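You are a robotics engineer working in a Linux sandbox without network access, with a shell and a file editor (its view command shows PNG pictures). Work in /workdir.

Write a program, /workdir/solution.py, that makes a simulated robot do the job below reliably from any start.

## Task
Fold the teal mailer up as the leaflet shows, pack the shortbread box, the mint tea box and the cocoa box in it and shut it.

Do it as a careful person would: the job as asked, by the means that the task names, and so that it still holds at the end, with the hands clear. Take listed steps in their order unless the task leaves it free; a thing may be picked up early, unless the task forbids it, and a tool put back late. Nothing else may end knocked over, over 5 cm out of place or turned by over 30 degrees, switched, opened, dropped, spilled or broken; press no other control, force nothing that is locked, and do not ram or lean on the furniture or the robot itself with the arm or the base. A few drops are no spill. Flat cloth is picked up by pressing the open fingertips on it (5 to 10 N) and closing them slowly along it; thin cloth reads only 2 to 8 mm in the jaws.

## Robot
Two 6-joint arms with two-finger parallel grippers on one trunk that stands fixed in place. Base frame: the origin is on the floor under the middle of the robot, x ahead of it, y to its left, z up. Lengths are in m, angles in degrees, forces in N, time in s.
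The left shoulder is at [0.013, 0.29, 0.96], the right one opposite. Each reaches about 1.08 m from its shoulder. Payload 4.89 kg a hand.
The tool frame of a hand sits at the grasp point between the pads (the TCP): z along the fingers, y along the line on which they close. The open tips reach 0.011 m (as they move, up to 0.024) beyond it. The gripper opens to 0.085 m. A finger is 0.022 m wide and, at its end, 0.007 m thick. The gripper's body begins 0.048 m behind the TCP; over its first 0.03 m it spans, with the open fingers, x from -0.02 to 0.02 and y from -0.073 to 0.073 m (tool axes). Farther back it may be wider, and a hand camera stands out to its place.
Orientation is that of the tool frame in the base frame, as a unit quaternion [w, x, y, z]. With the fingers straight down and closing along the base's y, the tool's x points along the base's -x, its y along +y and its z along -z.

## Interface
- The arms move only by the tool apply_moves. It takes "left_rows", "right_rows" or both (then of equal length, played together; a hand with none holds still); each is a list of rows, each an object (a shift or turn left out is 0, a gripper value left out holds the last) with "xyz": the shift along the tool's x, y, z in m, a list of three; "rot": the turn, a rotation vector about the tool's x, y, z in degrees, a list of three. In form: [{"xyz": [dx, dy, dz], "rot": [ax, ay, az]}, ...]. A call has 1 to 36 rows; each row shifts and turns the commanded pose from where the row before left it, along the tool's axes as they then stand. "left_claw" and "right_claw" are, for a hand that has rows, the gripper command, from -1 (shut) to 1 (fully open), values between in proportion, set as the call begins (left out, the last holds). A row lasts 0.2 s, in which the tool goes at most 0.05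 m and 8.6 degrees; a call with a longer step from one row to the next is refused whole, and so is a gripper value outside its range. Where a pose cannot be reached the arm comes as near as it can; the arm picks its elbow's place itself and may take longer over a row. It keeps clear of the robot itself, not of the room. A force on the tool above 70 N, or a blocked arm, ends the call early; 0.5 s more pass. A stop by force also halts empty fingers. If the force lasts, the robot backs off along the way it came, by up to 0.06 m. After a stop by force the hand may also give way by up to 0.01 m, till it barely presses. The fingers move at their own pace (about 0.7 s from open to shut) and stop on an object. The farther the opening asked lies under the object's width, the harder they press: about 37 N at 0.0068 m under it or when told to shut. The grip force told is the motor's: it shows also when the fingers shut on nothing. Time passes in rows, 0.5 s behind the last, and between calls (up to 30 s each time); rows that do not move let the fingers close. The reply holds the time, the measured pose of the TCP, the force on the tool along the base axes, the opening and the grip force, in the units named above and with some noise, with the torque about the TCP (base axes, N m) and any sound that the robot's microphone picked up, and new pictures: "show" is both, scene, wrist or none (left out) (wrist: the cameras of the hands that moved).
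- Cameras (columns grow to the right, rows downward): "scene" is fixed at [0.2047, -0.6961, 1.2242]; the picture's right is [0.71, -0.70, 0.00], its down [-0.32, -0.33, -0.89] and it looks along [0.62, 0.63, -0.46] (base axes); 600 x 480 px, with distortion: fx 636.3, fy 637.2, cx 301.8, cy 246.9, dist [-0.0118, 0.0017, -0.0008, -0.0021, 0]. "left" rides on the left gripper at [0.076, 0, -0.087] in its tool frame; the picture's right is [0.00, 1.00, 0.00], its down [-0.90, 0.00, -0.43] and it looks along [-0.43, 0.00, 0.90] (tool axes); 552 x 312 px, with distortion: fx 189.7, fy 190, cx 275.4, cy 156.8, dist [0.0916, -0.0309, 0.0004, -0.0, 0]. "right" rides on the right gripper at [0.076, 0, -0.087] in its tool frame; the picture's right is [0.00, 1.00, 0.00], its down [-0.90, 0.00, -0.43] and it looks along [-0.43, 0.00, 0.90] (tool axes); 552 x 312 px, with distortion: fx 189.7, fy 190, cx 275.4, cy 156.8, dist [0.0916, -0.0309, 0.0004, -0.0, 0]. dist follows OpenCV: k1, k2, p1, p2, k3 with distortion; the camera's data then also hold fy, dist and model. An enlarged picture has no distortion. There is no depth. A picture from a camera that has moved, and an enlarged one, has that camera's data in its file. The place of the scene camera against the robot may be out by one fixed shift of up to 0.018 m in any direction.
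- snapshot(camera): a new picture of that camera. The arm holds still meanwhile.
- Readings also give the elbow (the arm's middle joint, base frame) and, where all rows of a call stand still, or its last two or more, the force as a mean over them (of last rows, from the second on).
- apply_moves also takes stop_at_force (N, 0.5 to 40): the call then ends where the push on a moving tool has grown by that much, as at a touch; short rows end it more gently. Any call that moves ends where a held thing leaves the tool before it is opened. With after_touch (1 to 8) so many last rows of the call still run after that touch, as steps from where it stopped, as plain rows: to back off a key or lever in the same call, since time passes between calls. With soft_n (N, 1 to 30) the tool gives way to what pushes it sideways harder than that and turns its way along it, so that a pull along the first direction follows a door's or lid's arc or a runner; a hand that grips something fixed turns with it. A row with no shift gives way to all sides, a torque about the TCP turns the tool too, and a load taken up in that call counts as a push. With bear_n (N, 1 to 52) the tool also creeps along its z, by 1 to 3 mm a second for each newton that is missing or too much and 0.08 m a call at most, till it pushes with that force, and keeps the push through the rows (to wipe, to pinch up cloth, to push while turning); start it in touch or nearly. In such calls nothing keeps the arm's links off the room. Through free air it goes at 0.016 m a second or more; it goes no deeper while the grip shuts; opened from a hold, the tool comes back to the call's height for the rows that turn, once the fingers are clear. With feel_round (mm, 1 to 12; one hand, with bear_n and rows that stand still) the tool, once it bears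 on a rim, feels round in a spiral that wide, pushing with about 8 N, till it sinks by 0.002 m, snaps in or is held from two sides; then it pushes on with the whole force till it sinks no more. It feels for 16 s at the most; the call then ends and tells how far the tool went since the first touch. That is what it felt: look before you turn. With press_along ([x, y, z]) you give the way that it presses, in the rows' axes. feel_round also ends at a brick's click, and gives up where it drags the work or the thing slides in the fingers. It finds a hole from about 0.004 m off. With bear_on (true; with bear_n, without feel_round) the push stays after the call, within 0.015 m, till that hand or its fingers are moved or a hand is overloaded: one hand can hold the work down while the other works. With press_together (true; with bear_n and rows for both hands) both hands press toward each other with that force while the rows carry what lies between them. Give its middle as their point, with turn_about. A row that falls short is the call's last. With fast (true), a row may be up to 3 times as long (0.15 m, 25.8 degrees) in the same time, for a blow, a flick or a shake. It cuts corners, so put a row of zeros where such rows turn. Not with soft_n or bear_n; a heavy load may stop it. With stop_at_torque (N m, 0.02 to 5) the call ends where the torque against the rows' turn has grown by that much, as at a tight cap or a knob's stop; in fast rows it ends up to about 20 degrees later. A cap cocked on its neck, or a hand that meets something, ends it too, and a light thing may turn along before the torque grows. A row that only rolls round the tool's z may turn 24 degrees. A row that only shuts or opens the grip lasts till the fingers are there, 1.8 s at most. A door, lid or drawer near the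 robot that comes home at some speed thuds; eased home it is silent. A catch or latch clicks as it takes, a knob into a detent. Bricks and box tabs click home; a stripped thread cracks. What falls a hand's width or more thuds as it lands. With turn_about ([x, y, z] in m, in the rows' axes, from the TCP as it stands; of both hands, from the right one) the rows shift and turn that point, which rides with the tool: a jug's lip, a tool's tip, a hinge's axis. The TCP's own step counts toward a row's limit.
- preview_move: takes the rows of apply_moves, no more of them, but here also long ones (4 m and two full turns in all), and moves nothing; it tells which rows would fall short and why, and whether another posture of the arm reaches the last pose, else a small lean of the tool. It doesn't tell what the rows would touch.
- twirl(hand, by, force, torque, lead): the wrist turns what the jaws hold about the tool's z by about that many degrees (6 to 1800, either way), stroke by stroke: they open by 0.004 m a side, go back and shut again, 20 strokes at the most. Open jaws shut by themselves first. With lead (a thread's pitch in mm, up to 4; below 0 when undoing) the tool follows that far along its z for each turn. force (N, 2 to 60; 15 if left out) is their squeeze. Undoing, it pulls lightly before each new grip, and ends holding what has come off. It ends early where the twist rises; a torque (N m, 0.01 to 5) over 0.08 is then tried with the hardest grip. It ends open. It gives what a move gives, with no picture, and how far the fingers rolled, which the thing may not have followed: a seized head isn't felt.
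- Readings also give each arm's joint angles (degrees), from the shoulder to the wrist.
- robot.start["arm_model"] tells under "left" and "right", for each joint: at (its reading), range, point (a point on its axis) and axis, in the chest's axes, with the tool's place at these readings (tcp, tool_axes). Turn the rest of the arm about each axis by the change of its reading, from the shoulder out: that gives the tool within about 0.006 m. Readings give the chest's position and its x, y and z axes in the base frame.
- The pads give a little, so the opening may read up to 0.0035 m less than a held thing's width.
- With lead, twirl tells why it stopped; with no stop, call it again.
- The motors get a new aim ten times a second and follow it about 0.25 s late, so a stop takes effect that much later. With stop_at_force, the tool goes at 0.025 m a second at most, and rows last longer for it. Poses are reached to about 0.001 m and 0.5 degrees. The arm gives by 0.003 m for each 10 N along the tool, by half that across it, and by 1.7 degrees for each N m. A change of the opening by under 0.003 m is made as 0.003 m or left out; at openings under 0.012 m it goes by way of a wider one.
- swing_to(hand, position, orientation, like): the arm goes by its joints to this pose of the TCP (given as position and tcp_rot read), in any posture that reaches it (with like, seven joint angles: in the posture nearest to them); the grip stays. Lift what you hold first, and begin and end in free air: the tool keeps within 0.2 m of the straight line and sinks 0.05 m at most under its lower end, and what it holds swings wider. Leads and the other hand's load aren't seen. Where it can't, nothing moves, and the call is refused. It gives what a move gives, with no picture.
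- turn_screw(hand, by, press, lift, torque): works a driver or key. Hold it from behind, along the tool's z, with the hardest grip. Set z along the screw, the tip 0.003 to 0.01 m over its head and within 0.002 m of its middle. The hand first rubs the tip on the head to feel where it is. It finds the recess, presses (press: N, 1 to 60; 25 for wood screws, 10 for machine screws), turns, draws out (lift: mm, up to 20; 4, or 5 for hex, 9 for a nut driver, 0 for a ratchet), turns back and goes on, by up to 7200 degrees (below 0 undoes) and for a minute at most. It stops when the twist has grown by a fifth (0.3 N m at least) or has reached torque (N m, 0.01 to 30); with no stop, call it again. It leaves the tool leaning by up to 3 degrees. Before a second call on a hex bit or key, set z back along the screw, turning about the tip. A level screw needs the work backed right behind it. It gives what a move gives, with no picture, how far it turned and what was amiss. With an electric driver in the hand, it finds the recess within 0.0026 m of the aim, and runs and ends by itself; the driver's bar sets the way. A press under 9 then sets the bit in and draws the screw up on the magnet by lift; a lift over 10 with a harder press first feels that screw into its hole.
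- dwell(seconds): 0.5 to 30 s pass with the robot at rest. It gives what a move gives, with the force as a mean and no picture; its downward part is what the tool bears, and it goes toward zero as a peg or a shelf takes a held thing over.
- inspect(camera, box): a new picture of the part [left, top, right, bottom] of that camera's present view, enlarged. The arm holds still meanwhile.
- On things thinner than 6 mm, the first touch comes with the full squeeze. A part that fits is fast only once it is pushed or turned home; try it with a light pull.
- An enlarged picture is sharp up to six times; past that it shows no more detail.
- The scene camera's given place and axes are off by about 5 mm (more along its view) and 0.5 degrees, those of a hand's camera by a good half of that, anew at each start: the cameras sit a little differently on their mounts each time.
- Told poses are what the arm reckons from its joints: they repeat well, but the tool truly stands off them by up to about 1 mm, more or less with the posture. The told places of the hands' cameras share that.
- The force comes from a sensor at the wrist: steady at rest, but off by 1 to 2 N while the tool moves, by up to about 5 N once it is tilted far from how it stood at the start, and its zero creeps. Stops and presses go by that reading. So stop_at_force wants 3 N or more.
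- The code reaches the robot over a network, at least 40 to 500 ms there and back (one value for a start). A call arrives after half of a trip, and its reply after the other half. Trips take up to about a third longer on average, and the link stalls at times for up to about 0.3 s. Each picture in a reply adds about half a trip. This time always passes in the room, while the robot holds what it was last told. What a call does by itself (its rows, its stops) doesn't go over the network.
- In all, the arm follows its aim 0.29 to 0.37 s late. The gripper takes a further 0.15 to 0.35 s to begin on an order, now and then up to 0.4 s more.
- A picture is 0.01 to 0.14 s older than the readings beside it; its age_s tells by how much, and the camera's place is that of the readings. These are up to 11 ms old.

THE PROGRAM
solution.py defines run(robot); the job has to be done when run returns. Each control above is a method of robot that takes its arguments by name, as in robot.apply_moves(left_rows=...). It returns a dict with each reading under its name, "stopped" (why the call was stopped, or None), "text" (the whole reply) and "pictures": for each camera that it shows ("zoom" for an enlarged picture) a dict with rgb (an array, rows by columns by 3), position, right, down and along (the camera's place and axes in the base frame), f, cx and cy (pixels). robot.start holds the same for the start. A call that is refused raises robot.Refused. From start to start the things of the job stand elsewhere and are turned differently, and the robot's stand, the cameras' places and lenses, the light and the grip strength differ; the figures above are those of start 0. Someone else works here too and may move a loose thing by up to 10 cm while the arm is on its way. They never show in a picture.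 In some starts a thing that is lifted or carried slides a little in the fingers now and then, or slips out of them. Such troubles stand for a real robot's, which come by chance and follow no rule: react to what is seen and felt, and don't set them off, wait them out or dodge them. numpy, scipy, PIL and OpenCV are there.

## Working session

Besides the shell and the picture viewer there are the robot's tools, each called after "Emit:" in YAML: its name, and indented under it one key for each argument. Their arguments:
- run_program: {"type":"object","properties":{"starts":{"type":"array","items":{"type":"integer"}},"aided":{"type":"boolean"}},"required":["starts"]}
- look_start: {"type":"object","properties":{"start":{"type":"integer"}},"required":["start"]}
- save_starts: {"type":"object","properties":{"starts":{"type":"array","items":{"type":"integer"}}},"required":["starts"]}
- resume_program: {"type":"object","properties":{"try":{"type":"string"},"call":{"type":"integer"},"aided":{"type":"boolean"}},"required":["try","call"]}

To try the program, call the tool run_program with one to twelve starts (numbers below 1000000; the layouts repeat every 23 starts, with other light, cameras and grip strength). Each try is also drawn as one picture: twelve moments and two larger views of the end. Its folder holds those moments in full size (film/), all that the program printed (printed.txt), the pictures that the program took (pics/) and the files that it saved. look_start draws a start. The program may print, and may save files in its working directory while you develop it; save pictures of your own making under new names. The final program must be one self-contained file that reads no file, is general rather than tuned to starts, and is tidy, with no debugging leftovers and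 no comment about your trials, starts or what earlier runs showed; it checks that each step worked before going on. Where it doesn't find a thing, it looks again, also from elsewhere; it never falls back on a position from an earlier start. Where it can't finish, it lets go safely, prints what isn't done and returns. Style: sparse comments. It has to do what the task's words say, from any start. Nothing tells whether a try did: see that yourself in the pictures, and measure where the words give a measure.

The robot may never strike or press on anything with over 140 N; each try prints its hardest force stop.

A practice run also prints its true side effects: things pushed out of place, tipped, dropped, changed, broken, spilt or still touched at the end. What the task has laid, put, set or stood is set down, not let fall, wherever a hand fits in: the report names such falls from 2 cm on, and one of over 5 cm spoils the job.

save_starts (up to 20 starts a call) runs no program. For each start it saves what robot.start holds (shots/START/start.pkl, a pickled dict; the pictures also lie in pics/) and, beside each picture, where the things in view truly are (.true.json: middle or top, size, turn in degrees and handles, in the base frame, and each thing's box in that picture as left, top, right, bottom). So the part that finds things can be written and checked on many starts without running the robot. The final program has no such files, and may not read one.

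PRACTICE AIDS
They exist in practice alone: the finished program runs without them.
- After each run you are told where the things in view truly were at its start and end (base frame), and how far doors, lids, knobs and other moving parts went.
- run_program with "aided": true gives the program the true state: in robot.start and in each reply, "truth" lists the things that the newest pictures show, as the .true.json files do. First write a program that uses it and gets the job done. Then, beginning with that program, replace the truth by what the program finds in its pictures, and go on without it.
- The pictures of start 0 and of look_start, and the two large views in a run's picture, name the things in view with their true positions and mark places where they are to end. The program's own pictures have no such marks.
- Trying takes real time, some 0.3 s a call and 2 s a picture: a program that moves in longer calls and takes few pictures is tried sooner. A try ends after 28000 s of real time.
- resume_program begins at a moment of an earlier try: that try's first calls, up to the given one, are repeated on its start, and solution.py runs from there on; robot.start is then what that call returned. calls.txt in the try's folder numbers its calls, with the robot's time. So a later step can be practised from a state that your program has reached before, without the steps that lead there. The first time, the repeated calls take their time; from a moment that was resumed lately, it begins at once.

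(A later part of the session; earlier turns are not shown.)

```bash
cd /workdir && sed -n 480,1000p solution.py
```

```text
        for _ in range(3):
            miss = errors(values)
            slopes = np.column_stack([(errors(values + step) - miss) / 0.05 for step in np.eye(len(values)) * 0.05])
            weighted = slopes.T / (1 + (miss / (reach / 3)) ** 2) ** 2
            values = values - np.linalg.solve(weighted @ slopes + np.diag(spread ** -2), weighted @ miss + (values - prior) / spread ** 2)
        miss = errors(values)
    return (np.abs(miss) < 1.2).sum() / max(sum(pair[3] for pair in pairs), 30)


def mismatch(mailer, views):
    """Counts the teal pixels well outside the mailer's silhouette and the background pixels well inside it."""
    total, margin = 0, np.ones((5, 5), np.uint8)
    for view in views:
        body = filled(view.seen.shape, [view.project(face) for face in mailer.faces(view.told[:3, 3])])
        total += np.count_nonzero(view.seen & np.where(view.mask['teal'], cv2.dilate(body, margin) == 0, cv2.erode(body, margin) > 0))
    return total


def try_angles(mailer, views, creases):
    """Sets each crease to another angle where that explains the pictures clearly better."""
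    for crease in 2 * list(creases):
        scores = {mailer.angle(crease): mismatch(mailer, views) - 50}
        for angle in np.arange(-44.0, 125, 8):
            mailer.expect(crease, angle)
            scores.setdefault(angle, mismatch(mailer, views))
        mailer.expect(crease, min(scores, key=scores.get))


def densest(views, colour, height, size):
    """Where most of a colour is seen within a square of that size, or None."""
    window = (int(size / CELL),) * 2
    amount, seen = (cv2.blur(sum(view.overhead(image(view), height) for view in views), window) for image in (lambda v: v.mask[colour], lambda v: 1.0))
    share = amount / np.maximum(seen, 1)
    return GRID[np.unravel_index(share.argmax(), share.shape)] if share.max() > 0.12 else None


def find_blank(views):
    middle = densest(views, 'teal', CARD, 240)
    if middle is None:
        return None
    mailer = Mailer(*middle, 0)
    search(mailer, views, np.arange(-180, 180, 4), 160)
    return mailer


def find_box(name, views, likely=None, near=None, level=0.0):
    """Tries the box on each of its faces, beginning with the likely one. Where no outline fits, its place is only rough."""
    middle = densest(views, name, 25, 48) if near is None else near
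    if middle is None:
        return None
    length, width, height = BOXES[name]
    best, found = 0.45, Box(name, likely or BOXES[name], *middle, level=level, sure=False)
    for size in sorted(((length, width, height), (length, height, width), (width, height, length)), key=lambda size: size != likely):
        box = Box(name, size, *middle, level=level)
        search(box, views, np.arange(0, 180, 10), 48)
        quality = fit(box, views, reaches=(8, 5, 3, 2)) - 0.1 * (size != likely)
        if quality > best and shown(box, views) > 0.1:
            best, found = quality, box
        if likely and best > 0.75:
            break
    return found


def top_of(box):
    return apply(box.frame, np.mgrid[-0.4:0.41:0.025, -0.35:0.36:0.035, 1:2].reshape(3, -1).T * box.size)


def shown(box, views):
    """The share of the box's colour where its top should be, in the best of the views."""
    return max(lookup(view.mask[box.colour], view.project(top_of(box))).mean() for view in views)


def slippage(box, T, before, after):
    """How far the print on a box has slid in the tool's axes since it was gripped at T, or None where it no longer matches."""
    top, shifts = top_of(box), np.mgrid[-9:9.1:0.5, 0:1, -2:24.1:0.5].reshape(3, -1).T
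    then = lookup(before.detail(), before.project(top[None]))
    now = lookup(after.detail(), before.project(top + (shifts @ T[:3, :3].T)[:, None]))
    match = 1 - cdist(now, then, 'correlation')[:, 0]
    return shifts[match.argmax()] if match.max() > 0.55 else None


def find_table_edge(views):
    """Returns the near edge as the line x = slope * y + offset."""
    points = []
    for view in views:
        wood, other = view.overhead(view.mask['wood']), view.overhead(~view.mask['wood'] & ~view.mask['teal'])
        for column in np.flatnonzero(np.abs(GRID[0, :, 1] + 50) < 400):
            row = np.argmax(cv2.blur(wood[:, column], (1, 5), anchor=(0, 0)) > 0.9)
            if row > 8 and other[row - 6:row - 3, column].min() > 0.9 and GRID[row, 0, 0] < view.told[0, 3] + 30:
                points.append((GRID[0, column, 1], GRID[row, 0, 0] + CELL * (2.5 - wood[row - 3:row + 3, column].sum())))
    if len(points) < 40:
        return None
    y, x = np.transpose(points)
    return least_squares(lambda line: np.polyval(line, y) - x, [0, np.median(x)], loss='cauchy').x


# ---------------------------------------------------------------- looking around

MIDDLE_Y = -40.0
TABLE_EDGE_Y = -34.0
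HAND_CAMERA = np.array([76.0, 0, -87])


def gaze(eye, target):
    """Tool pose with the hand camera at eye and the target in clear view above the fingers."""
    dx, dy, dz = np.subtract(target, eye)
    heading = np.degrees(np.arctan2(dy, dx))
    R = hand(eye, np.degrees(np.arctan2(np.hypot(dx, dy), -dz)) - 17, heading, heading + 180)[:3, :3]
    return pose(eye - R @ HAND_CAMERA, R)


STANDBY = hand((230, -90, 170))
WATCH = [gaze((210, -170, 300), (0, 30, 40)), gaze((260, -90, 400), (0, 40, 40))]
PROFILE = gaze((270, -50, 72), (0, -20, 62))


class Eyes:
    """Keeps track of the mailer, the boxes and the free table."""

    def __init__(self, arms):
        self.arms = arms
        self.mounts = {side: np.zeros(6) for side in NAME}
        self.mailer, self.boxes, self.views = None, {}, []

    def glance(self, side):
        return View(self.arms.robot.snapshot(camera=NAME[side])['pictures'][NAME[side]], self.mounts[side], self.arms.width(side))

    def look(self, paths):
        self.arms.go(paths, dict.fromkeys(paths, OPEN), rest=2)
        return [self.glance(side) for side in paths]

    def overview(self, sides, attempt=0):
        out = 240 + 45 * attempt
        return [view for x, z in ((610, 320), (780, 280))
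                for view in self.look({side: [hand((x, MIDDLE_Y - side * out, TABLE_Z + z), 12, 0, camera=180)] for side in sides})]

    def survey(self):
        """Finds the blank and the table's edge. The blank's known outline also calibrates the two cameras."""
        for attempt in range(3):
            views = self.overview(NAME, attempt)
            self.mailer = find_blank(views)
            if self.mailer is None:
                continue
            x, y, _ = np.clip(apply(self.mailer.frame, (0, 50, 0)), (730, -160, 0), (770, 60, 0))
            views += self.look({side: [hand((x, y - side * 170, TABLE_Z + 210), camera=-90 * side)] for side in NAME})
            fit(self.mailer, views)
            quality, edge = fit(self.mailer, views, list(self.mounts.values())), find_table_edge(views)
            if quality > 0.85 and edge is not None:
                break
        else:
            raise Failed('the flat mailer or the edge of the table was not found')
        yaw = -90 - np.degrees(np.arctan(edge[0]))
        self.station = flat_pose(np.polyval(edge, MIDDLE_Y), MIDDLE_Y, yaw, TABLE_Z) @ pose((0, -TABLE_EDGE_Y, 0))
        self.map_room(views)
        for name in BOXES:
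            self.find(name, views)

    def map_room(self, views):
        """Maps the distance to the leaflet and the table's far and side edges. Walls may stand close, so the arms keep to the table."""
        wood = np.max([view.overhead(view.mask['wood']) for view in views], 0) > 0.7
        table = GRID[0, wood.sum(0) > 30, 1]
        self.arms.y_range = (table.min() - 100, table.max() + 65)
        blank = filled(wood.shape, [cell_of(face)[:, ::-1] for face in self.mailer.faces(Z)]) > 0
        near = GRID[..., 0] < self.station[0, 3]
        blocked = cv2.morphologyEx((~wood & ~blank & ~near).astype(np.uint8), cv2.MORPH_OPEN, np.ones((15, 15), np.uint8))
        self.room_map = cv2.distanceTransform(1 - blocked, cv2.DIST_L2, 5) * CELL

    def room(self, points):
        return lookup(self.room_map, cell_of(np.atleast_2d(points))[:, ::-1])

    def find(self, name, views=()):
        for attempt in range(-1 if views else 0, 3):
            views = views if attempt < 0 else self.overview(NAME, attempt)
            near = densest(views, name, 25, 48)
            if near is not None and self.mailer.surrounds(*near):
                box = find_box(name, self.peek((30, -30), -30 - 10 * attempt), level=CARD)
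            else:
                box = find_box(name, views, BOXES[name])
            if box is not None and (box.sure or attempt == 2):
                self.boxes[name] = box
                return box
        raise Failed(f'the {name} box was not found')

    def peek(self, across=(0,), y=-20):
        """Looks down into the tray."""
        rest = {side: [self.mailer.frame @ mirrored(STANDBY, side)] for side in NAME}
        self.arms.go(rest)
        views = [view for x in across for view in self.look({RIGHT: [self.mailer.frame @ hand((x, y, 135), width=OPEN)]})]
        self.arms.go(rest)
        return views

    def locate(self, doubtful=()):
        """Measures the mailer's place and crease angles. The doubtful creases may be far from what is expected."""
        expected = self.mailer.values.copy()
        for T in WATCH:
            views = self.look({side: [self.station @ mirrored(T, side)] for side in NAME})
            for span, turned in ((0, 0), (140, 32), (300, 32 if self.mailer.creases else 180)):
                self.mailer.values = expected.copy()
                if span:
                    search(self.mailer, views, np.arange(-turned, turned + 1, 4), span)
                fit(self.mailer, views, reaches=(12, 7, 4))
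                try_angles(self.mailer, views, doubtful)
                quality = fit(self.mailer, views)
                if quality > 0.7:
                    self.views = views
                    return
        raise Failed('the mailer was not found where and how it should be')

    def measure_lid(self):
        """A gap under the lid hardly shows from above, so this adds a level view from each side."""
        views = self.views + self.look({side: [self.mailer.frame @ mirrored(PROFILE, side)] for side in NAME})
        try_angles(self.mailer, views, ['lid'])
        fit(self.mailer, views)


# ---------------------------------------------------------------- carrying

SQUEEZE = 3.5
PIVOT = np.array([0.0, 50, 0])
WORK_AREA = np.mgrid[-325:326:25, -50:326:25, 0:1].reshape(3, -1).T
TRAY_AREA = np.mgrid[-170:171:20, -80:161:20, 0:1].reshape(3, -1).T
SLOTS = {'shortbread': (48.0, 1.0), 'mint tea': (-48.0, 1.0), 'cocoa': (0.0, -8.0)}
HIGH_GRIP, OVER_RIM = 19.0, RIM_Z + 28
NOOKS = {'front': (145, -60.3, FRONT), 'back': (145, 60.3, BACK), 'flap': (77.5, 232.2, BACK)}


def gripper_points(width):
    tip, half = tip_reach(width), width / 2
    corners = [(11, half + y, tip - z) for y in (0, 13) for z in (0, 12, 24, 36)] + [(14, half + 31, tip - 41), (15, 74, -70), (53, 20, -83)]
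    return np.array([(a * x, b * y, z) for x, y, z in corners for a in (-1, 1) for b in (-1, 1)] + [(97, y, z) for y in (-14, 14) for z in (-83, -115)])


def side_of(thing):
    return RIGHT if thing.values[1] < MIDDLE_Y else LEFT


def packing_grip(box):
    """The short box goes in last, between the others, so it is held by its ends with the knuckles above the rim."""
    axis, height = (0, HIGH_GRIP) if box.colour == 'cocoa' else (1, 9)
    return dict(axes=[axis], tilts=[0], depth=min(box.size[2] - height, 27))


class Porter:
    def __init__(self, arms, eyes, folder):
        self.arms, self.eyes, self.folder = arms, eyes, folder
        self.gripped, self.felt, self.unseen = None, dict.fromkeys(NAME, 0.3), set()

    def clearance(self, T, width, name):
        """How far the gripper stays from the table, the tray, the other boxes and the leaflet, which leans back."""
        points = apply(T, gripper_points(width))
        height = points[:, 2] - TABLE_Z
        inside = self.eyes.mailer.surrounds(*T[:2, 3])
        gaps = [height + 8, self.eyes.room(points) + 0.3 * height - 10, np.full(len(points), self.eyes.mailer.clearance(points, inside))]
        for other in self.eyes.boxes.values():
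            if other.colour != name:
                outside = np.abs(apply(np.linalg.inv(other.frame), points) - Z * other.size / 2) - other.size / 2
                gaps.append(outside.max(1))
        return np.min(gaps)

    def grasps(self, box, axes=(1, 0), tilts=(0, 12, 24, 36, -12, -24, -36, -48), depth=24.0, spare=22.0):
        """Reachable, clear grips as (pose in the box's frame, width, opening), best first. The jaws close along one of the axes."""
        found = []
        for axis in axes if box.sure else ():
            width, opening = box.size[axis], min(box.size[axis] + spare, OPEN)
            for camera in (90 * (1 - axis), 90 * (1 - axis) + 180):
                for tilt in tilts:
                    G = hand((0, 0, box.size[2] - depth + 11 * abs(sin(tilt))), tilt, camera + 180, camera, width)
                    G[:2, 3] = 0
                    T, side = box.frame @ G, side_of(box)
                    path = [shifted(T, dx=12), shifted(T, dz=45), *between(self.eyes.station @ mirrored(STANDBY, side), withdrawn(T, 85))]
                    clear = min(self.clearance(withdrawn(T, by), opening, box.colour) for by in (0, 25, 85))
                    if clear > 2 and self.arms.reaches(side, path):
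                        found.append((abs(tilt) + 25 * (width > 50) + 40 * (width > 76) + T[0, 0] * 10 - 4 * min(clear, 12), G, width, opening))
        return [grasp[1:] for grasp in sorted(found, key=lambda grasp: grasp[0])]

    def pick(self, name, exact=False, **choice):
        """Looks at the box from just above, then grips it gently. Returns the hand, its pose in the box's frame and the width, or None."""
        for _ in range(4):
            box = self.eyes.boxes[name]
            side, options = side_of(box), self.grasps(box, **choice)
            if not options:
                return None
            G, width, opening = options[0]
            hover = withdrawn(box.frame @ G, 85)
            seen = find_box(name, self.eyes.look({side: self.way(side, hover)}), tuple(box.size), box.values[:2], box.level)
            if not seen.sure:
                self.eyes.find(name)
                continue
            seen.values[2] = box.values[2] + wrap(seen.values[2] - box.values[2], 180)
            self.eyes.boxes[name] = seen
            if max(apart(seen.frame, box.frame)) > 8 or (seen.size != box.size).any():
                continue
            T = seen.frame @ G
            self.arms.go({side: [withdrawn(T, 45)]}, {side: opening}, rest=1)
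            if not self.arms.move({side: [T]}, stop_at_force=8):
                self.arms.grip(side, width - SQUEEZE)
                self.gripped, held = self.eyes.glance(side), Box(name, seen.size, *seen.values, seen.level)
                quality = fit(held, [self.gripped], reaches=(6, 4, 2))
                if self.arms.holds(side) and (quality > 0.42 or not exact):
                    return side, G, width
            self.release(side, opening, 85)
        return None

    def way(self, side, T):
        """The straight way to a pose, or by way of the standby pose where the wrist cannot turn that way round."""
        return [T] if self.arms.reaches(side, between(self.arms.aim[side], T)) else [self.eyes.station @ mirrored(STANDBY, side), T]

    def swing(self, side, A, B):
        """From A to B, turning the long way round where the wrist would meet its stop."""
        return [A, B] if self.arms.reaches(side, between(A, B)) else [A, blend(A, B, 0.5) @ flat_pose(0, 0, 180), B]

    def carry(self, side, name, T, then):
        """Carries the held box low over the table to T and on, first clear of the tray if need be. Returns whether it is still held."""
        start, way_out, mailer = self.arms.aim[side], [], self.eyes.mailer
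        x, y, _ = mailer.local(start[:3, 3])
        if ('outer', RIGHT) in mailer.creases and abs(x) < 150 and y < 60:
            up = OVER_RIM - self.eyes.boxes[name].level
            way_out = [shifted(start, *mailer.frame[:3, :3] @ step) for step in ((0, 0, up), (0, -58 - y, up), (200 * side - x, -58 - y, up))]
            start = shifted(way_out[-1], dz=-OVER_RIM)
        others = [box.values[:2] for box in self.eyes.boxes.values() if box.colour != name]
        lift = 18 if cdist(np.linspace(start, T, 30)[:, :2, 3], others).min() > 105 else 44
        stopped = self.arms.move({side: [*way_out, *self.swing(side, shifted(start, dz=lift), shifted(T, dz=lift)), *then]}, step=20)
        if not stopped and self.arms.holds(side):
            return True
        self.unseen.add(name)
        if self.arms.holds(side):
            self.arms.move({side: [shifted(self.arms.aim[side], dz=-OVER_RIM)]}, step=4, stop_at_force=4)
        self.release(side, self.arms.width(side) + 10)
        return False

    def set_down(self, side, T):
        """Lowers the held box until it stands."""
        self.arms.move({side: [shifted(T, dz=-4)]}, step=2, stop_at_force=4)

    def release(self, side, width, by=70):
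        self.arms.grip(side, min(width, OPEN))
        self.arms.go({side: [withdrawn(self.arms.aim[side], by)]})

    def free_spots(self, box, busy):
        """The box moved to each place that is out of the way and within easy reach, nearest first."""
        side, others = side_of(box), [other.values[:2] for other in self.eyes.boxes.values() if other is not box]
        spots = apply(self.eyes.station, np.mgrid[380:541:20, 40:281:20, 0:1].reshape(3, -1).T * (side, 1, 1))[:, :2]
        spare = np.min([cdist(spots, busy).min(1) - 70, cdist(spots, others).min(1) - 125, self.eyes.room(spots) - 65], 0)
        cost = 0.3 * np.linalg.norm(spots - box.values[:2], axis=1) - 3 * np.minimum(spare, 10)
        return [Box(box.colour, box.size, *spots[i], box.values[2] + yaw) for i in np.argsort(cost) if spare[i] > -15 for yaw in (0, 45, -45)]

    def drag(self, side, start, goal):
        """Draws a box along by a fingertip on its top. The poses have that fingertip on the table."""
        self.arms.go({side: [*self.way(side, shifted(start, dz=140)), shifted(start, dz=85)]}, {side: SHUT})
        if self.arms.move({side: [shifted(start, dz=22)]}, step=4, stop_at_force=5):
            pressed = self.arms.aim[side][2, 3] - start[2, 3] - 2
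            self.arms.move({side: [shifted(start, dz=pressed)] * 4 + [shifted(goal, dz=pressed)]}, step=3, **self.arms.pressing(side, 10))
        self.arms.go({side: [shifted(self.arms.aim[side], dz=100)]})

    def draw_out(self, name):
        """Drags a box that is too far off, too close to something or not clearly seen into the open."""
        box, mailer = self.eyes.boxes[name], self.eyes.mailer
        side = side_of(box)
        self.unseen.add(name)
        if box.level:
            spots = np.clip(mailer.local(box.frame[:3, 3])[:2], (-66, -40), (66, 18)), (0.58 * SLOTS[name][0], -2)
            self.folder.hold_rim(-side)
            self.drag(side, *(mailer.frame @ hand((*spot, 0)) for spot in spots))
            self.folder.let_go(side)
            self.folder.let_go(-side)
            return self.eyes.locate()
        way = apply(self.eyes.station, (side * 420, 160, 0))[:2] - box.values[:2]
        for tilt, heading in product((25, 45, 60), (15, -15)):
            start = hand((*box.values[:2], TABLE_Z), tilt, side * heading, side * (heading - 90))
            goal = shifted(start, *way * 90 / np.linalg.norm(way))
            if self.arms.reaches(side, [shifted(T, dz=z) for T in (start, goal) for z in (22, 160)]):
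                return self.drag(side, start, goal)
        raise Failed(f'the {name} box is out of reach')

    def put_aside(self, name, busy):
        for _ in range(7):
            box = self.eyes.find(name) if name in self.unseen else self.eyes.boxes[name]
            self.unseen.discard(name)
            if cdist(box.footprint(), busy).min() > 20 and self.grasps(box, **packing_grip(box)):
                return
            held = self.pick(name) or self.pick(name, depth=box.size[2] - HIGH_GRIP, spare=9)
            if held is None:
                self.draw_out(name)
                continue
            side, G, width = held
            box, start = self.eyes.boxes[name], self.arms.aim[side]
            for spot in self.free_spots(box, busy):
                T = spot.frame @ G
                if self.arms.reaches(side, [*between(shifted(start, dz=45), shifted(T, dz=45)), T, withdrawn(T, 85)]) \
                        and self.clearance(T, width + 22, name) > 8 and self.grasps(spot, **packing_grip(spot)):
                    break
            else:
                self.release(side, width + 22)
                raise Failed(f'there is no room to put the {name} box aside')
            if self.carry(side, name, T, [shifted(T, dz=14)]):
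                self.set_down(side, T)
                spot.values[:2] = (self.arms.aim[side] @ np.linalg.inv(G))[:2, 3]
                self.eyes.boxes[name] = spot
                self.release(side, width + 22, 85)
        raise Failed(f'the {name} box could not be put aside')

    # ------------------------------------------------------------ the flat blank

    def route(self):
        """Poses of the blank: clear of the leaflet first, then round, then out to the table's edge."""
        start, goal = (T @ pose(PIVOT) for T in (self.eyes.mailer.frame, self.eyes.station))
        stops = [start, goal]
        if apart(start, goal)[1] > 8:
            stops[1:1] = [pose(shifted(goal, dx=25)[:3, 3], T[:3, :3]) for T in stops]
        poses = [start]
        for A, B in zip(stops, stops[1:]):
            count = int(max(np.divide(apart(A, B), (12, 3)))) + 1
            poses += [blend(A, B, (k + 1) / count) for k in range(count)]
        return [T @ pose(-PIVOT) for T in poses]

    def clear_way(self):
        busy = np.vstack([apply(T, BLANK[::5] * 1.04) for T in self.route()] + [apply(self.eyes.station, WORK_AREA)])[:, :2]
        for name in sorted(BOXES, key=lambda name: self.eyes.boxes[name].values[0]):
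            self.put_aside(name, busy)

    def cages(self, route):
        """Pairs of fingers in opposite nooks of the blank, each with the number of poses of the route that it can follow."""
        def finger(side, nook, half):
            x, y, end = NOOKS[nook]
            camera = 90 * round((-135 * side - yaw_of(route[0]) - np.clip(turned / 2, -50, 50)) / 90)
            size = (7, 11) if camera % 180 else (11, 7)
            return lambda gap, z: hand((half * (x + gap + size[0]), y + end * (gap + size[1]), z), camera=camera)

        turned = wrap(yaw_of(route[-1]) - yaw_of(route[0]))
        for half, far, side in product(NAME, ('back', 'flap'), NAME):
            fingers = {side: finger(side, 'front', half), -side: finger(-side, far, -half)}
            count = 0
            for T in route:
                right, left = (T @ fingers[side](12, 0) for side in (RIGHT, LEFT))
                if not (self.arms.reaches(RIGHT, [right, shifted(right, dz=80)]) and self.arms.reaches(LEFT, [left, shifted(left, dz=80)]) and arm_gap(right, left) > 150
                        and left[1, 3] - right[1, 3] > 170 and self.eyes.room([right[:3, 3], left[:3, 3]]).min() > 25):
                    break
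                count += 1
            yield count + 0.5 * (far == 'back') + 0.25 * (half * turned > 0), fingers

    def skim(self, side, path, felt):
        """Keeps a fingertip lightly on the table, but just above it while it has yet to come in over the edge."""
        inside = apply(np.linalg.inv(self.eyes.station), [T[:3, 3] for T in path])[:, 1] - TABLE_EDGE_Y
        if inside[0] > 5:
            self.felt[side] = max(felt, -1)
        coming = [here < 15 and inside[k:].max() > max(here, -18) + 0.5 for k, here in enumerate(inside)]
        return [shifted(T, dz=self.felt[side] + (1.0 if high else -0.4)) for T, high in zip(path, coming)]

    def tip_heights(self):
        return {side: self.arms.measured(side)[2, 3] - tip_reach(SHUT) - TABLE_Z for side in NAME}

    def stroke(self, route, fingers):
        """Moves the caged blank along the route for as long as neither finger has climbed onto the card."""
        felt = self.tip_heights()
        paths = {side: self.skim(side, [T @ finger(1.3, 0) for T in route], felt[side]) for side, finger in fingers.items()}
        for first in range(0, len(route), 8):
            if max(self.tip_heights().values()) > 1.9:
                return
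            stopped = self.arms.move({side: path[first:first + 8] for side, path in paths.items()}, stop_at_force=22)
            T = self.arms.aim[RIGHT] @ np.linalg.inv(fingers[RIGHT](1.3, 0))
            self.eyes.mailer.values[:3] = *T[:2, 3], yaw_of(T)
            if stopped:
                return

    def slide_blank(self):
        """Two shut grippers cage the blank by its edges and slide it, square, over the table's edge."""
        for _ in range(15):
            off = np.linalg.inv(self.eyes.station) @ self.eyes.mailer.frame
            if abs(off[0, 3]) < 12 and abs(off[1, 3]) + 3 * abs(yaw_of(off)) < 5:
                return
            self.clear_way()
            route = self.route()
            count, fingers = max(self.cages(route), key=lambda cage: cage[0])
            if count < 2:
                raise Failed('the flat mailer cannot be reached with both hands')
            route = route[:int(count)]
            self.arms.go({side: self.way(side, route[0] @ f(9, 80))[-2:] for side, f in fingers.items()}, dict.fromkeys(NAME, SHUT))
            self.arms.go({side: [route[0] @ f(9, 15)] for side, f in fingers.items()})
            self.arms.move({side: [route[0] @ f(9, -2.5)] for side, f in fingers.items()}, step=3, rest=1, stop_at_force=16)
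            self.stroke(route, fingers)
            self.arms.go({side: [self.eyes.mailer.frame @ f(5, z) for z in (4, 80)] for side, f in fingers.items()})
            self.eyes.locate()
        raise Failed("the flat mailer could not be brought to the table's edge")

    # ------------------------------------------------------------ packing

    def slide_out(self, side, width, by):
        """Takes the box again higher up, so that the knuckles clear the rim, and moves it toward the side wall."""
        self.arms.grip(side, width + 4)
        T = self.arms.aim[side].copy()
        T[2, 3] = TABLE_Z + CARD + HIGH_GRIP + tip_reach(width)
        self.arms.go({side: [T]}, step=5)
        self.arms.grip(side, width - SQUEEZE)
        out = shifted(T, *self.eyes.mailer.frame[:2, 0] * by)
        self.arms.move({side: [shifted(T, dz=2), shifted(out, dz=2)]}, step=4, stop_at_force=6)
        self.arms.go({side: [out]}, step=2)

    def pack(self, name):
        """One try at standing the box in its slot, coming in from the front to miss the wings."""
        self.put_aside(name, apply(self.eyes.mailer.frame, TRAY_AREA)[:, :2])
        held = self.pick(name, exact=True, **packing_grip(self.eyes.boxes[name]))
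        if held is None:
            return
        self.unseen.add(name)
        side, G, width = held
        box, frame, home = self.eyes.boxes[name], self.eyes.mailer.frame, self.arms.aim[side]
        slot, y = SLOTS[name]
        neighbours = self.eyes.mailer.local([other.frame[:3, 3] for other in self.eyes.boxes.values() if other is not box])
        x, entry = (23 * np.sign(slot), (side * 48, -20)) if slot else (neighbours[:, 0].mean(), (0, -58))
        yaw = max((90, -90), key=lambda yaw: (turn(Z, yaw) @ G[:3, 0]) @ (-Y if slot else side * X))

        def at(x, y, z):
            return frame @ flat_pose(x, y, yaw, z) @ G

        door = [at(side * 150, entry[1], OVER_RIM), at(*entry, OVER_RIM), at(x, y - 3, OVER_RIM)]
        if not self.carry(side, name, at(side * 190, -32, 0), door):
            return
        slip = slippage(box, home, self.gripped, self.eyes.glance(side))
        if slip is not None:
            G = G @ pose(-slip)
            if not self.arms.move({side: [at(x, y - 3, OVER_RIM), at(x, y, 45), at(x, y, CARD + 15)]}, step=4, stop_at_force=5):
```

```bash
cd /workdir && sed -n 1000,1560p solution.py
```

```text
            if not self.arms.move({side: [at(x, y - 3, OVER_RIM), at(x, y, 45), at(x, y, CARD + 15)]}, step=4, stop_at_force=5):
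                self.set_down(side, at(x, y, CARD))
                if slot:
                    self.slide_out(side, width, slot - x)
                self.arms.grip(side, width + (3 if slot else 10))
                self.arms.go({side: [shifted(self.arms.aim[side], dz=25), at(x, y, 55), *door[::-1], frame @ mirrored(STANDBY, side)]}, step=20)
                box.values[:], box.level = (*apply(frame, (slot, y, 0))[:2], yaw_of(frame) + 90), CARD
                return
        self.arms.move({side: [*door[::-1], at(side * 200, -32, OVER_RIM)]}, step=20)
        way_back = [*self.swing(side, self.arms.aim[side], shifted(home, dz=60)), shifted(home, dz=28)]
        if self.arms.holds(side) and not self.arms.move({side: way_back}, step=20):
            self.set_down(side, home)
        self.release(side, width + 22, 85)

    def waiting(self):
        """The first box that is not seen in its slot, or None. Side by side, the boxes are told by their colours alone."""
        views, frame = self.eyes.views, self.eyes.mailer.frame
        boxes = {name: Box(name, self.eyes.boxes[name].size, *apply(frame, (*slot, 0))[:2], yaw_of(frame) + 90, CARD) for name, slot in SLOTS.items()}
        present = [name for name, box in boxes.items() if shown(box, views) > 0.22]
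        if len(present) == len(SLOTS):
            return None
        views = present and self.eyes.peek()
        for name, box in boxes.items():
            if name not in present or fit(box, views, reaches=(8, 5, 3, 2)) < 0.4:
                return name
            if abs(self.eyes.mailer.local(box.frame[:3, 3])[0] - SLOTS[name][0]) > 6 or abs(box.values[2] - yaw_of(frame) - 90) > 8:
                return name
            self.eyes.boxes[name] = box


# ---------------------------------------------------------------- folding

def arc(start, end, step=12):
    return np.linspace(start, end, int(np.ceil(abs(end - start) / step)) + 1)


class Folder:
    def __init__(self, arms, eyes):
        self.arms, self.eyes = arms, eyes

    def placed(self, side, path):
        return [self.eyes.mailer.frame @ mirrored(T, side) for T in path]

    def go(self, side, path, width=None, **options):
        self.arms.go({side: self.placed(side, path)}, None if width is None else {side: width}, **options)

    def both(self, right, left, widths=None, **options):
        self.arms.go({RIGHT: self.placed(RIGHT, right), LEFT: self.placed(LEFT, left)}, widths, **options)

    def hold(self, side, T, width, force=30, via=()):
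        self.go(side, [*(via or [shifted(T, dz=70)]), shifted(T, dz=6)], width)
        self.go(side, [shifted(T, dz=-2)], step=4)
        self.arms.bear(side, force)

    def back_wall(self, over=169):
        """Pressing the overhanging front down tips the lid up, so that a finger fits under it and swings the wall over."""
        def holder(y, z, tilt=60):
            return hand((0, y, z), tilt, 90, width=OPEN, corner=(11, 0))

        def lifter(angle, x=62.0, radius=190.0):
            heading, tilt = np.interp(angle, [20, 80], [178, 225]), np.interp(angle, [15, 110], [60, 45])
            return hand((x, WALL_Y + radius * cos(angle), 1.5 + radius * sin(angle)), tilt, heading, camera=heading + np.interp(angle, [40, 80], [90, 0]))

        self.both([shifted(lifter(4, 130), dz=70), lifter(4, 130)], [holder(-85, 70, 35), holder(-85, 8, 35)], {RIGHT: SHUT, LEFT: OPEN})
        self.go(LEFT, [holder(-85, -11, 35)], step=5)
        self.go(RIGHT, [lifter(4)], step=20)
        self.go(LEFT, [holder(-85, 14, 35), holder(-45, 22, 45), holder(-18, 22), holder(-18, 1)], step=10)
        self.arms.bear(LEFT, 35)
        self.go(RIGHT, [lifter(a) for a in arc(4, 30)], step=15)
        self.go(RIGHT, [lifter(a) for a in arc(30, 92)], step=15)
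        self.go(RIGHT, [lifter(90, 10, 48)] + [lifter(a, 10, 48) for a in arc(90, over - 7)], step=10)
        self.arms.dwell(4)
        away = shifted(lifter(90, 10, 48), dy=45, dz=10)
        self.go(RIGHT, [lifter(a, 10, 48) for a in arc(over - 7, 90)] + [away], step=15)
        self.both([shifted(away, dx=210, dy=15, dz=30), shifted(lifter(20, 240, 105), dy=-120, dz=120), STANDBY], [holder(-30, 40), holder(-40, 80, 30)])

    def front_wall(self, over=173):
        def pusher(angle):
            radius, corner = np.interp(angle, [135, 170], [46, 41]), np.interp(angle, [100, 135], [-11, 11])
            return hand((60, -WALL_Y - radius * cos(angle), 1.5 + radius * sin(angle)), 38, 98, corner=(corner, 0))

        self.hold(LEFT, hand((30, 10, CARD), 12, 90, width=OPEN, corner=(11, 0)), OPEN, 48)
        start = pusher(-28)
        self.go(RIGHT, [shifted(start, dy=-35, dz=110), shifted(start, dy=-35), start], SHUT)
        self.go(RIGHT, [pusher(a) for a in arc(-28, over - 4)], step=8)
        self.arms.dwell(4)
        self.go(RIGHT, [pusher(a) for a in arc(over - 4, 66)] + [shifted(pusher(66), dy=-30, dz=70), STANDBY], step=20)

    def ear(self, side, end, over=168):
        """Swings the front (end -1) or back (end +1) ear in, pushing low so that its wall stays up."""
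        def pusher(angle):
            along, behind = np.array([cos(angle), -end * sin(angle)]), np.array([sin(angle), end * cos(angle)])
            point = (EAR_X, end * (WALL_Y + 0.5)) + 40 * along + 11 * behind
            heading = 180 + end * np.interp(angle, [60, 150], [0, -15])
            return hand((*point, 11.5), 50, heading, camera=heading + 90)

        start = shifted(pusher(0), dx=-8, dy=end * 48, dz=3)
        self.go(side, [shifted(start, dx=70, dz=90), shifted(start, dx=70, dz=15), start], SHUT)
        self.go(side, [pusher(a) for a in arc(0, over)], step=8)
        self.arms.dwell(1.5)
        self.go(side, [pusher(a) for a in arc(over, 80)] + [shifted(pusher(80), dx=70, dz=80)], step=20)

    def straighten(self, side, end):
        """Folding the ears leans their wall outward; a push from outside, starting behind the lid, stands it up again."""
        def pusher(x, out):
            return hand((x, end * (WALL_Y + 12 + out), 30), 50, 180, camera=270)

        wide = 110 if end == BACK else 35
        self.go(side, [shifted(pusher(165, 35), dz=70), pusher(165, wide), pusher(65, wide)], SHUT)
        self.go(side, [pusher(65, 24)], step=14)
        self.go(side, [pusher(65, -1.5)], step=6, rest=3)
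        self.go(side, [pusher(65, (wide + 20) / 2), pusher(165, (wide + 20) / 2), shifted(pusher(165, 35), dz=70)])

    def lift(self, side, hinge, radius, top):
        """Lifts a side flap about the crease at X = hinge, where it overhangs the table."""
        def lifter(angle):
            return hand((hinge + radius * cos(angle) + 8 * sin(angle), -48, 1.5 + radius * sin(angle) - 8 * cos(angle)), 40, np.interp(angle, [70, 130], [110, 130]), corner=(-11, 0))

        start = shifted(lifter(0), dz=-14)
        self.go(side, [shifted(start, dy=-30, dz=110), shifted(start, dy=-30), shifted(start, dy=-12)], SHUT)
        self.go(side, [start] + [lifter(a) for a in arc(0, top)], step=5)
        self.arms.dwell(2)
        self.go(side, [lifter(a) for a in arc(top, 15)] + [shifted(lifter(15), dy=-28), shifted(lifter(15), dx=20, dy=-28, dz=100)], step=20)

    def crease_top(self, side):
        T = hand((-116, 0, CARD), 28, 180, camera=0, corner=(11, 0))
        self.hold(-side, T, SHUT, 45, via=[shifted(T, dx=-25, dz=90), shifted(T, dx=-25, dz=8)])
        self.lift(side, TOP_X, 24, 132)
        self.let_go(-side)

    def crease_wall(self, side):
        self.hold_floor(-side, 40)
        self.lift(side, SIDE_X, 45, 70)

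    def roll_side(self, side):
        """The outer finger stands the wall up, the inner one curls the flap over it, and the jaws press the tabs home."""
        def jaws(x, z, tilt, width=50.0):
            return hand((x, 0, z), tilt, 180, width=width, corner=(0, -width / 2))

        start = jaws(205, 14, 50)
        self.go(side, [shifted(start, dx=20, dz=110), start], 50)
        self.go(side, [jaws(165, 22, 50), jaws(130, 38, 50), jaws(95, 48, 50)], step=8)
        self.go(side, [jaws(95, 48, tilt) for tilt in arc(50, 0)], step=5)
        for width, z in ((46, 33), (35, 28), (35, 11), (24, 11)):
            self.go(side, [jaws(95, z, 0, width)], width, step=3)
        for width in (14, 10.5):
            self.go(side, [jaws(95, 11, 0, width)], width, step=3, rest=4)
        self.go(side, [jaws(95, 11, 0, 11)], SHUT, step=3, rest=4)
        if not 6 < self.arms.width(side) < 15:
            raise Failed(f'the {NAME[side]} wall did not roll over')
        self.go(side, [jaws(95, 12, 8, 12), jaws(95, -1, 8, 12)], step=2)
        self.go(side, [jaws(95, 2, 0, 11)], step=2)
        self.arms.bear(side, 20)

    def seat(self, side):
        self.hold(side, hand((89.7, -20, 62)), SHUT, 35)

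    def pull_forward(self, goal):
        """Both fingertips, against the foot of the front wall, draw the tray forward to the goal and square it."""
        def jaws(y, z=CARD + 3):
            return hand((0, y, z), 6, 270, width=OPEN, corner=(11, 0))

        self.go(RIGHT, [jaws(-38, 120), jaws(-38, 30)], OPEN)
        self.go(RIGHT, [jaws(-38), jaws(-54)], step=8)
        self.arms.go({RIGHT: between(self.arms.aim[RIGHT], goal @ jaws(-57.4), 4)}, rest=2)
        self.eyes.mailer.values[:3] = *goal[:2, 3], yaw_of(goal)
        self.go(RIGHT, [jaws(-42), jaws(-42, 120), STANDBY])

    def slide_tray(self, goal):
        """Takes the finished tray by the top of a side wall and slides it to the goal."""
        side, T = side_of(self.eyes.mailer), hand((89.7, -15, 46), width=30)
        self.go(side, [shifted(T, dz=70), T], 30)
        self.arms.grip(side, 6)
        self.eyes.mailer.values[:3] = *goal[:2, 3], yaw_of(goal)
        self.go(side, [T], step=8, rest=2)
        self.let_go(side, 30)

    def hold_floor(self, side, force=30):
        self.hold(side, hand((25, 0, CARD), 25, 180, camera=0, width=20, corner=(11, 0)), 20, force)

    def back_off(self):
        """Frees both hands from wherever they are, setting down any box first."""
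        for side in NAME:
            if self.arms.holds(side) and self.arms.width(side) > 4:
                low = shifted(self.arms.aim[side], dz=TABLE_Z + 15 - self.arms.aim[side][2, 3])
                if self.arms.width(side) > 35 and self.arms.reaches(side, between(self.arms.aim[side], low)):
                    self.arms.move({side: [low]}, step=4, stop_at_force=5)
                self.arms.grip(side, min(self.arms.width(side) + 20, OPEN))
            for T in (withdrawn(self.arms.aim[side], 60), shifted(self.arms.aim[side], dz=60)):
                if self.arms.reaches(side, between(self.arms.aim[side], T) + [shifted(T, dz=50)]):
                    self.arms.move({side: [T, shifted(T, dz=50)]}, step=15)
                    break

    def let_go(self, side, width=None):
        if width:
            self.arms.grip(side, width)
        self.arms.go({side: [shifted(self.arms.aim[side], dz=90), *self.placed(side, [STANDBY])]})

    # ------------------------------------------------------------ lid

    def wing(self, side, lean, gap=15.0):
        """The front finger swings the wing round from behind; the jaws then press it against the lid."""
        lid = pose((0, WALL_Y, LID_Z), turn(-X, lean))

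        def jaws(x, y, width=48.0):
            return lid @ hand((x, y, 50), 68, 180, camera=180, width=width, corner=(0, FRONT * width / 2))

        def pusher(angle):
            return jaws(WING_X + 42 * cos(angle) + 3 * sin(angle), 9 * cos(angle) - 46 * sin(angle))

        start = shifted(pusher(0), dy=20, dz=-6)
        self.go(side, [shifted(start, dx=60, dy=-60, dz=80), shifted(start, dx=50, dz=10), start], 48)
        self.go(side, [pusher(a) for a in arc(0, 90)], step=8)
        self.go(side, [jaws(66, -40), jaws(50, -30)], step=8)
        if self.arms.width(side) < 51:  # wider: the wing is caught edge-on and must not be squeezed
            self.go(side, [jaws(48, 1.5 - gap, gap)], gap, step=4)
            self.arms.dwell(5)
        self.arms.grip(side, 68)
        self.go(side, [jaws(50, -57, 68)], step=8)
        self.go(side, [jaws(130, -57, 68), shifted(jaws(150, -57, 68), dy=-50, dz=50), STANDBY], step=25)

    def tuck_flap(self, side, lean, back=38, by=100):
        """The half-open jaws, as a fork, lean the lid back and twist the flap over."""
        def fork(lean, angle=0.0, twist=0.0, width=18.0, offset=7.0):
            hinge = pose((0, WALL_Y, LID_Z), turn(-X, lean)) @ pose((0, 0, LID_LENGTH), turn(X, angle))
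            edge = pose((0, 1.5 + offset, 52), turn(X, twist))
            return hinge @ edge @ hand((40, 0, -20), 45, 180, camera=180, width=width, corner=(0, -FRONT * width / 2))

        def pusher(lean):
            return hand((40, WALL_Y + 146 * sin(lean), LID_Z + 146 * cos(lean)), 45, 165, camera=165, width=60, corner=(0, FRONT * 30))

        start = fork(lean, width=60, offset=28)
        self.go(side, [withdrawn(start, 60), start], 60, step=25)
        self.go(side, [pusher(a) for a in arc(lean, back + 8)], step=10)
        self.arms.dwell(2)
        lean = 22
        self.go(side, [fork(lean, width=60, offset=20)], step=10)
        self.go(side, [fork(lean)], 18, rest=3)
        self.go(side, [fork(np.interp(a, [0, 80], [lean, back]), a, np.interp(a, [50, 100], [27, 12]), offset=0) for a in arc(0, by)], step=5)
        self.arms.dwell(1)
        self.go(side, [fork(np.interp(a, [55, by], [20, back]), a, offset=np.interp(a, [55, 80], [7, 0])) for a in arc(by, 55)], step=6)
        self.arms.grip(side, 45)
        self.go(side, [withdrawn(fork(20, 55), 60), STANDBY])

    def hold_tray(self, side):
        self.hold(side, hand((30, -28, CARD), 15, 90, width=20, corner=(11, 0)), 20)

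    def hold_rim(self, side, force=25):
        self.hold(side, hand((95.5, -15, 62), 20, 180, camera=0, width=20), 20, force)

    def shut(self, side, opening, x=15.0):
        """Swings the lid down until the wings are in, then steers the flap in with one finger on it and one on the lid."""
        def on_lid(opening, along):
            return np.array([x, WALL_Y - along * cos(opening) + 1.5 * sin(opening), LID_Z + along * sin(opening) + 1.5 * cos(opening)])

        def pusher(opening):
            return hand(on_lid(opening, 98), np.interp(opening, [65, 100], [0, 40]), 180, camera=0, width=width, corner=(0, -FRONT * (width / 2 + 7)))

        def straddle(opening, flap, reach=45.0):
            along = LID_LENGTH + 1.5 * np.tan(np.radians(flap / 2)) + reach * cos(flap) - np.sqrt(width ** 2 - (reach * sin(flap)) ** 2)
            return presser(opening, along, np.degrees(np.arcsin(reach * sin(flap) / width)) - opening)

        def presser(opening, along, tilt):
            return hand(on_lid(opening, along), tilt, 90, camera=0, width=width, corner=(0, FRONT * width / 2))

        width = 64.0
        if opening > 68:
            start = shifted(pusher(opening), dy=18)
            self.go(side, [shifted(start, dx=150, dy=-90, dz=70), shifted(start, dx=110, dz=40), start], width)
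            self.go(side, [pusher(a) for a in arc(opening, 42)], step=10, rest=2)
            self.go(side, [pusher(a) for a in arc(42, 68)] + [shifted(pusher(68), dy=10, dz=45)], step=15)
        self.go(side, [withdrawn(straddle(62, 56), 30)], width)
        self.go(side, [straddle(62, 56), straddle(52, 56), straddle(44, 60), straddle(37, 75), straddle(33, 90), straddle(32, 100), straddle(32, 110)], step=5)
        self.go(side, [straddle(28, 110), straddle(24, 109, 42), straddle(18, 106, 31)], step=3)
        self.go(side, [presser(13, 62, 3), presser(8, 64, -2), presser(0, 64, -8)], step=4)
        self.arms.dwell(3)
        self.go(side, [presser(20, 64, -8), shifted(presser(20, 64, -8), dz=40)], step=8)

    def press_lid(self, side):
        T = hand((15, -42, RIM_Z), camera=0)
        self.go(side, [shifted(T, dz=75), shifted(T, dz=45)], SHUT)
        self.arms.move({side: self.placed(side, [shifted(T, dz=-3)])}, step=5, rest=2, stop_at_force=14)
        self.arms.dwell(4)


# ---------------------------------------------------------------- the job

class Job:
    def __init__(self, robot):
        self.arms = Arms(robot)
        self.eyes = Eyes(self.arms)
        self.folder = Folder(self.arms, self.eyes)
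        self.porter = Porter(self.arms, self.eyes, self.folder)

    def angle(self, crease):
        return self.eyes.mailer.angle(crease)

    def attempt(self, action, *args):
        try:
            action(*args)
        except Failed:
            self.folder.back_off()

    def square_up(self):
        """Keeps the front of the tray overhanging the table, so that the fingers can get under it."""
        for _ in range(4):
            ends = apply(np.linalg.inv(self.eyes.station) @ self.eyes.mailer.frame, [(-175, 0, 0), (175, 0, 0)])
            if ends[:, 1].max() < 7:
                return
            self.attempt(self.folder.pull_forward, self.eyes.station @ pose((ends[:, 0].mean(), min(ends[:, 1].mean() - 4, 0), 0)))
            self.eyes.locate()
        raise Failed("the mailer could not be kept at the table's edge")

    def settle(self):
        """Keeps the finished tray wholly on the table, with its lid within easy reach."""
        home = self.eyes.station @ pose((0, np.clip(718 - self.eyes.station[0, 3], 35, 80), 0))
        for _ in range(4):
            if np.less(apart(self.eyes.mailer.frame, home), (15, 6)).all():
                return
            self.attempt(self.folder.slide_tray, home)
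            self.eyes.locate()
        raise Failed('the mailer could not be kept within reach')

    def make(self, what, action, goals, also=None, prepare=None):
        """Repeats the action until the creases are seen at their goals, given as (angle, tolerance)."""
        for _ in range(3):
            if prepare:
                prepare()
            self.attempt(action)
            for crease, angle in {**(also or {}), **{crease: goal[0] for crease, goal in goals.items()}}.items():
                self.eyes.mailer.expect(crease, angle)
            self.eyes.locate(goals)
            if all(abs(self.angle(crease) - angle) <= tolerance for crease, (angle, tolerance) in goals.items()):
                return
        raise Failed(f'{what} did not stay folded')

    def walls(self):
        fold = self.folder

        def front():
            fold.front_wall()
            fold.let_go(LEFT)

        fold.both([STANDBY], [STANDBY])
        self.make('the back wall', fold.back_wall, {'back': (89, 12)}, {'lid': -10, **{('ear', side, BACK): -37 for side in NAME}})
        self.make('the front wall', front, {'front': (91, 12)}, {('ear', side, FRONT): -40 for side in NAME})

    def ears(self, side):
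        fold = self.folder

        def action():
            fold.hold_floor(-side)
            for end in (FRONT, BACK):
                if self.angle(('ear', side, end)) < 78:
                    fold.ear(side, end)
            fold.go(side, [STANDBY])
            fold.let_go(-side)

        self.make(f'the {NAME[side]} ears', action, {('ear', side, end): (94, 16) for end in (FRONT, BACK)},
                  {'front': self.angle('front') - 5, 'back': self.angle('back') - 9})

    def straighten(self):
        fold = self.folder

        def action():
            fold.hold_floor(RIGHT, 40)
            for end in (BACK, FRONT):
                fold.straighten(LEFT, end)
            fold.go(LEFT, [STANDBY])
            fold.let_go(RIGHT)

        self.make('the upright walls', action, {'back': (86, 6)}, {'front': 90, 'lid': -4})

    def side_wall(self, side):
        fold = self.folder

        def roll():
            if self.angle(('outer', side)) < 25:
                fold.crease_wall(side)
            else:
                fold.hold_floor(-side, 40)
            fold.roll_side(side)
            fold.let_go(side, 30)
            fold.seat(side)
            fold.let_go(side)
            fold.let_go(-side, 30)

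        self.make(f'the top of the {NAME[side]} wall', lambda: fold.crease_top(side), {('top', side): (65, 20)}, prepare=self.square_up)
        self.make(f'the {NAME[side]} wall', roll, {('outer', side): (90, 8), ('top', side): (95, 25)},
                  {('inner', side): 85, 'front': 89, 'back': 88, **{('ear', side, end): 90 for end in (FRONT, BACK)}}, self.square_up)

    def lid_flaps(self):
        fold = self.folder

        def held(side, step):
            fold.hold_tray(-side)
            step(side, self.eyes.mailer.lean())
            fold.let_go(-side)

        self.make('the tuck flap', lambda: held(RIGHT, fold.tuck_flap), {'flap': (47, 18)}, {'lid': -20}, self.settle)
        for side in NAME:
            self.make(f'the {NAME[side]} wing', lambda: held(side, fold.wing), {('wing', side): (96, 12)}, prepare=self.settle)

    def pack(self):
        name = next(iter(SLOTS))
        for _ in range(10):
            self.attempt(self.porter.pack, name)
            self.eyes.locate()
            self.settle()
            name = self.porter.waiting()
            if name is None:
                return
        raise Failed(f'the {name} box could not be packed')

    def shut(self):
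        fold = self.folder

        def action():
            if opening > 22:
                fold.hold_rim(LEFT)
                fold.shut(RIGHT, opening)
                fold.let_go(LEFT)
            fold.press_lid(RIGHT)
            fold.let_go(RIGHT)

        for _ in range(4):
            opening = 90 + self.eyes.mailer.lean()
            self.attempt(action)
            self.eyes.mailer.expect('lid', 178 - self.angle('back'))
            self.eyes.mailer.expect('flap', 91)
            self.eyes.locate(['lid', 'flap'])
            self.eyes.measure_lid()
            fold.both([STANDBY], [STANDBY])
            if 90 + self.eyes.mailer.lean() < 4 and abs(self.angle('flap') - 91) < 16:
                return
        raise Failed('the lid did not stay shut')

    def steps(self):
        return [('find the mailer and the boxes', self.eyes.survey),
                ("bring the flat mailer to the table's edge", self.porter.slide_blank),
                ('raise the back and front walls', self.walls),
                ('fold the ears in', lambda: [self.ears(side) for side in (RIGHT, LEFT)] + [self.straighten()]),
                ('roll the side walls over', lambda: [self.side_wall(side) for side in (LEFT, RIGHT)]),
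                ('fold the flaps of the lid', self.lid_flaps),
                ('pack the three boxes', self.pack),
                ('shut the lid', self.shut)]


def run(robot):
    job = Job(robot)
    steps = job.steps()
    try:
        while steps:
            steps[0][1]()
            del steps[0]
        print('The mailer is folded, packed and shut.')
    except (Failed, robot.Refused) as problem:
        print(f'Stopped: {problem}. Not done:', '; '.join(what for what, _ in steps))
        with suppress(Failed, robot.Refused):
            job.folder.back_off()
```

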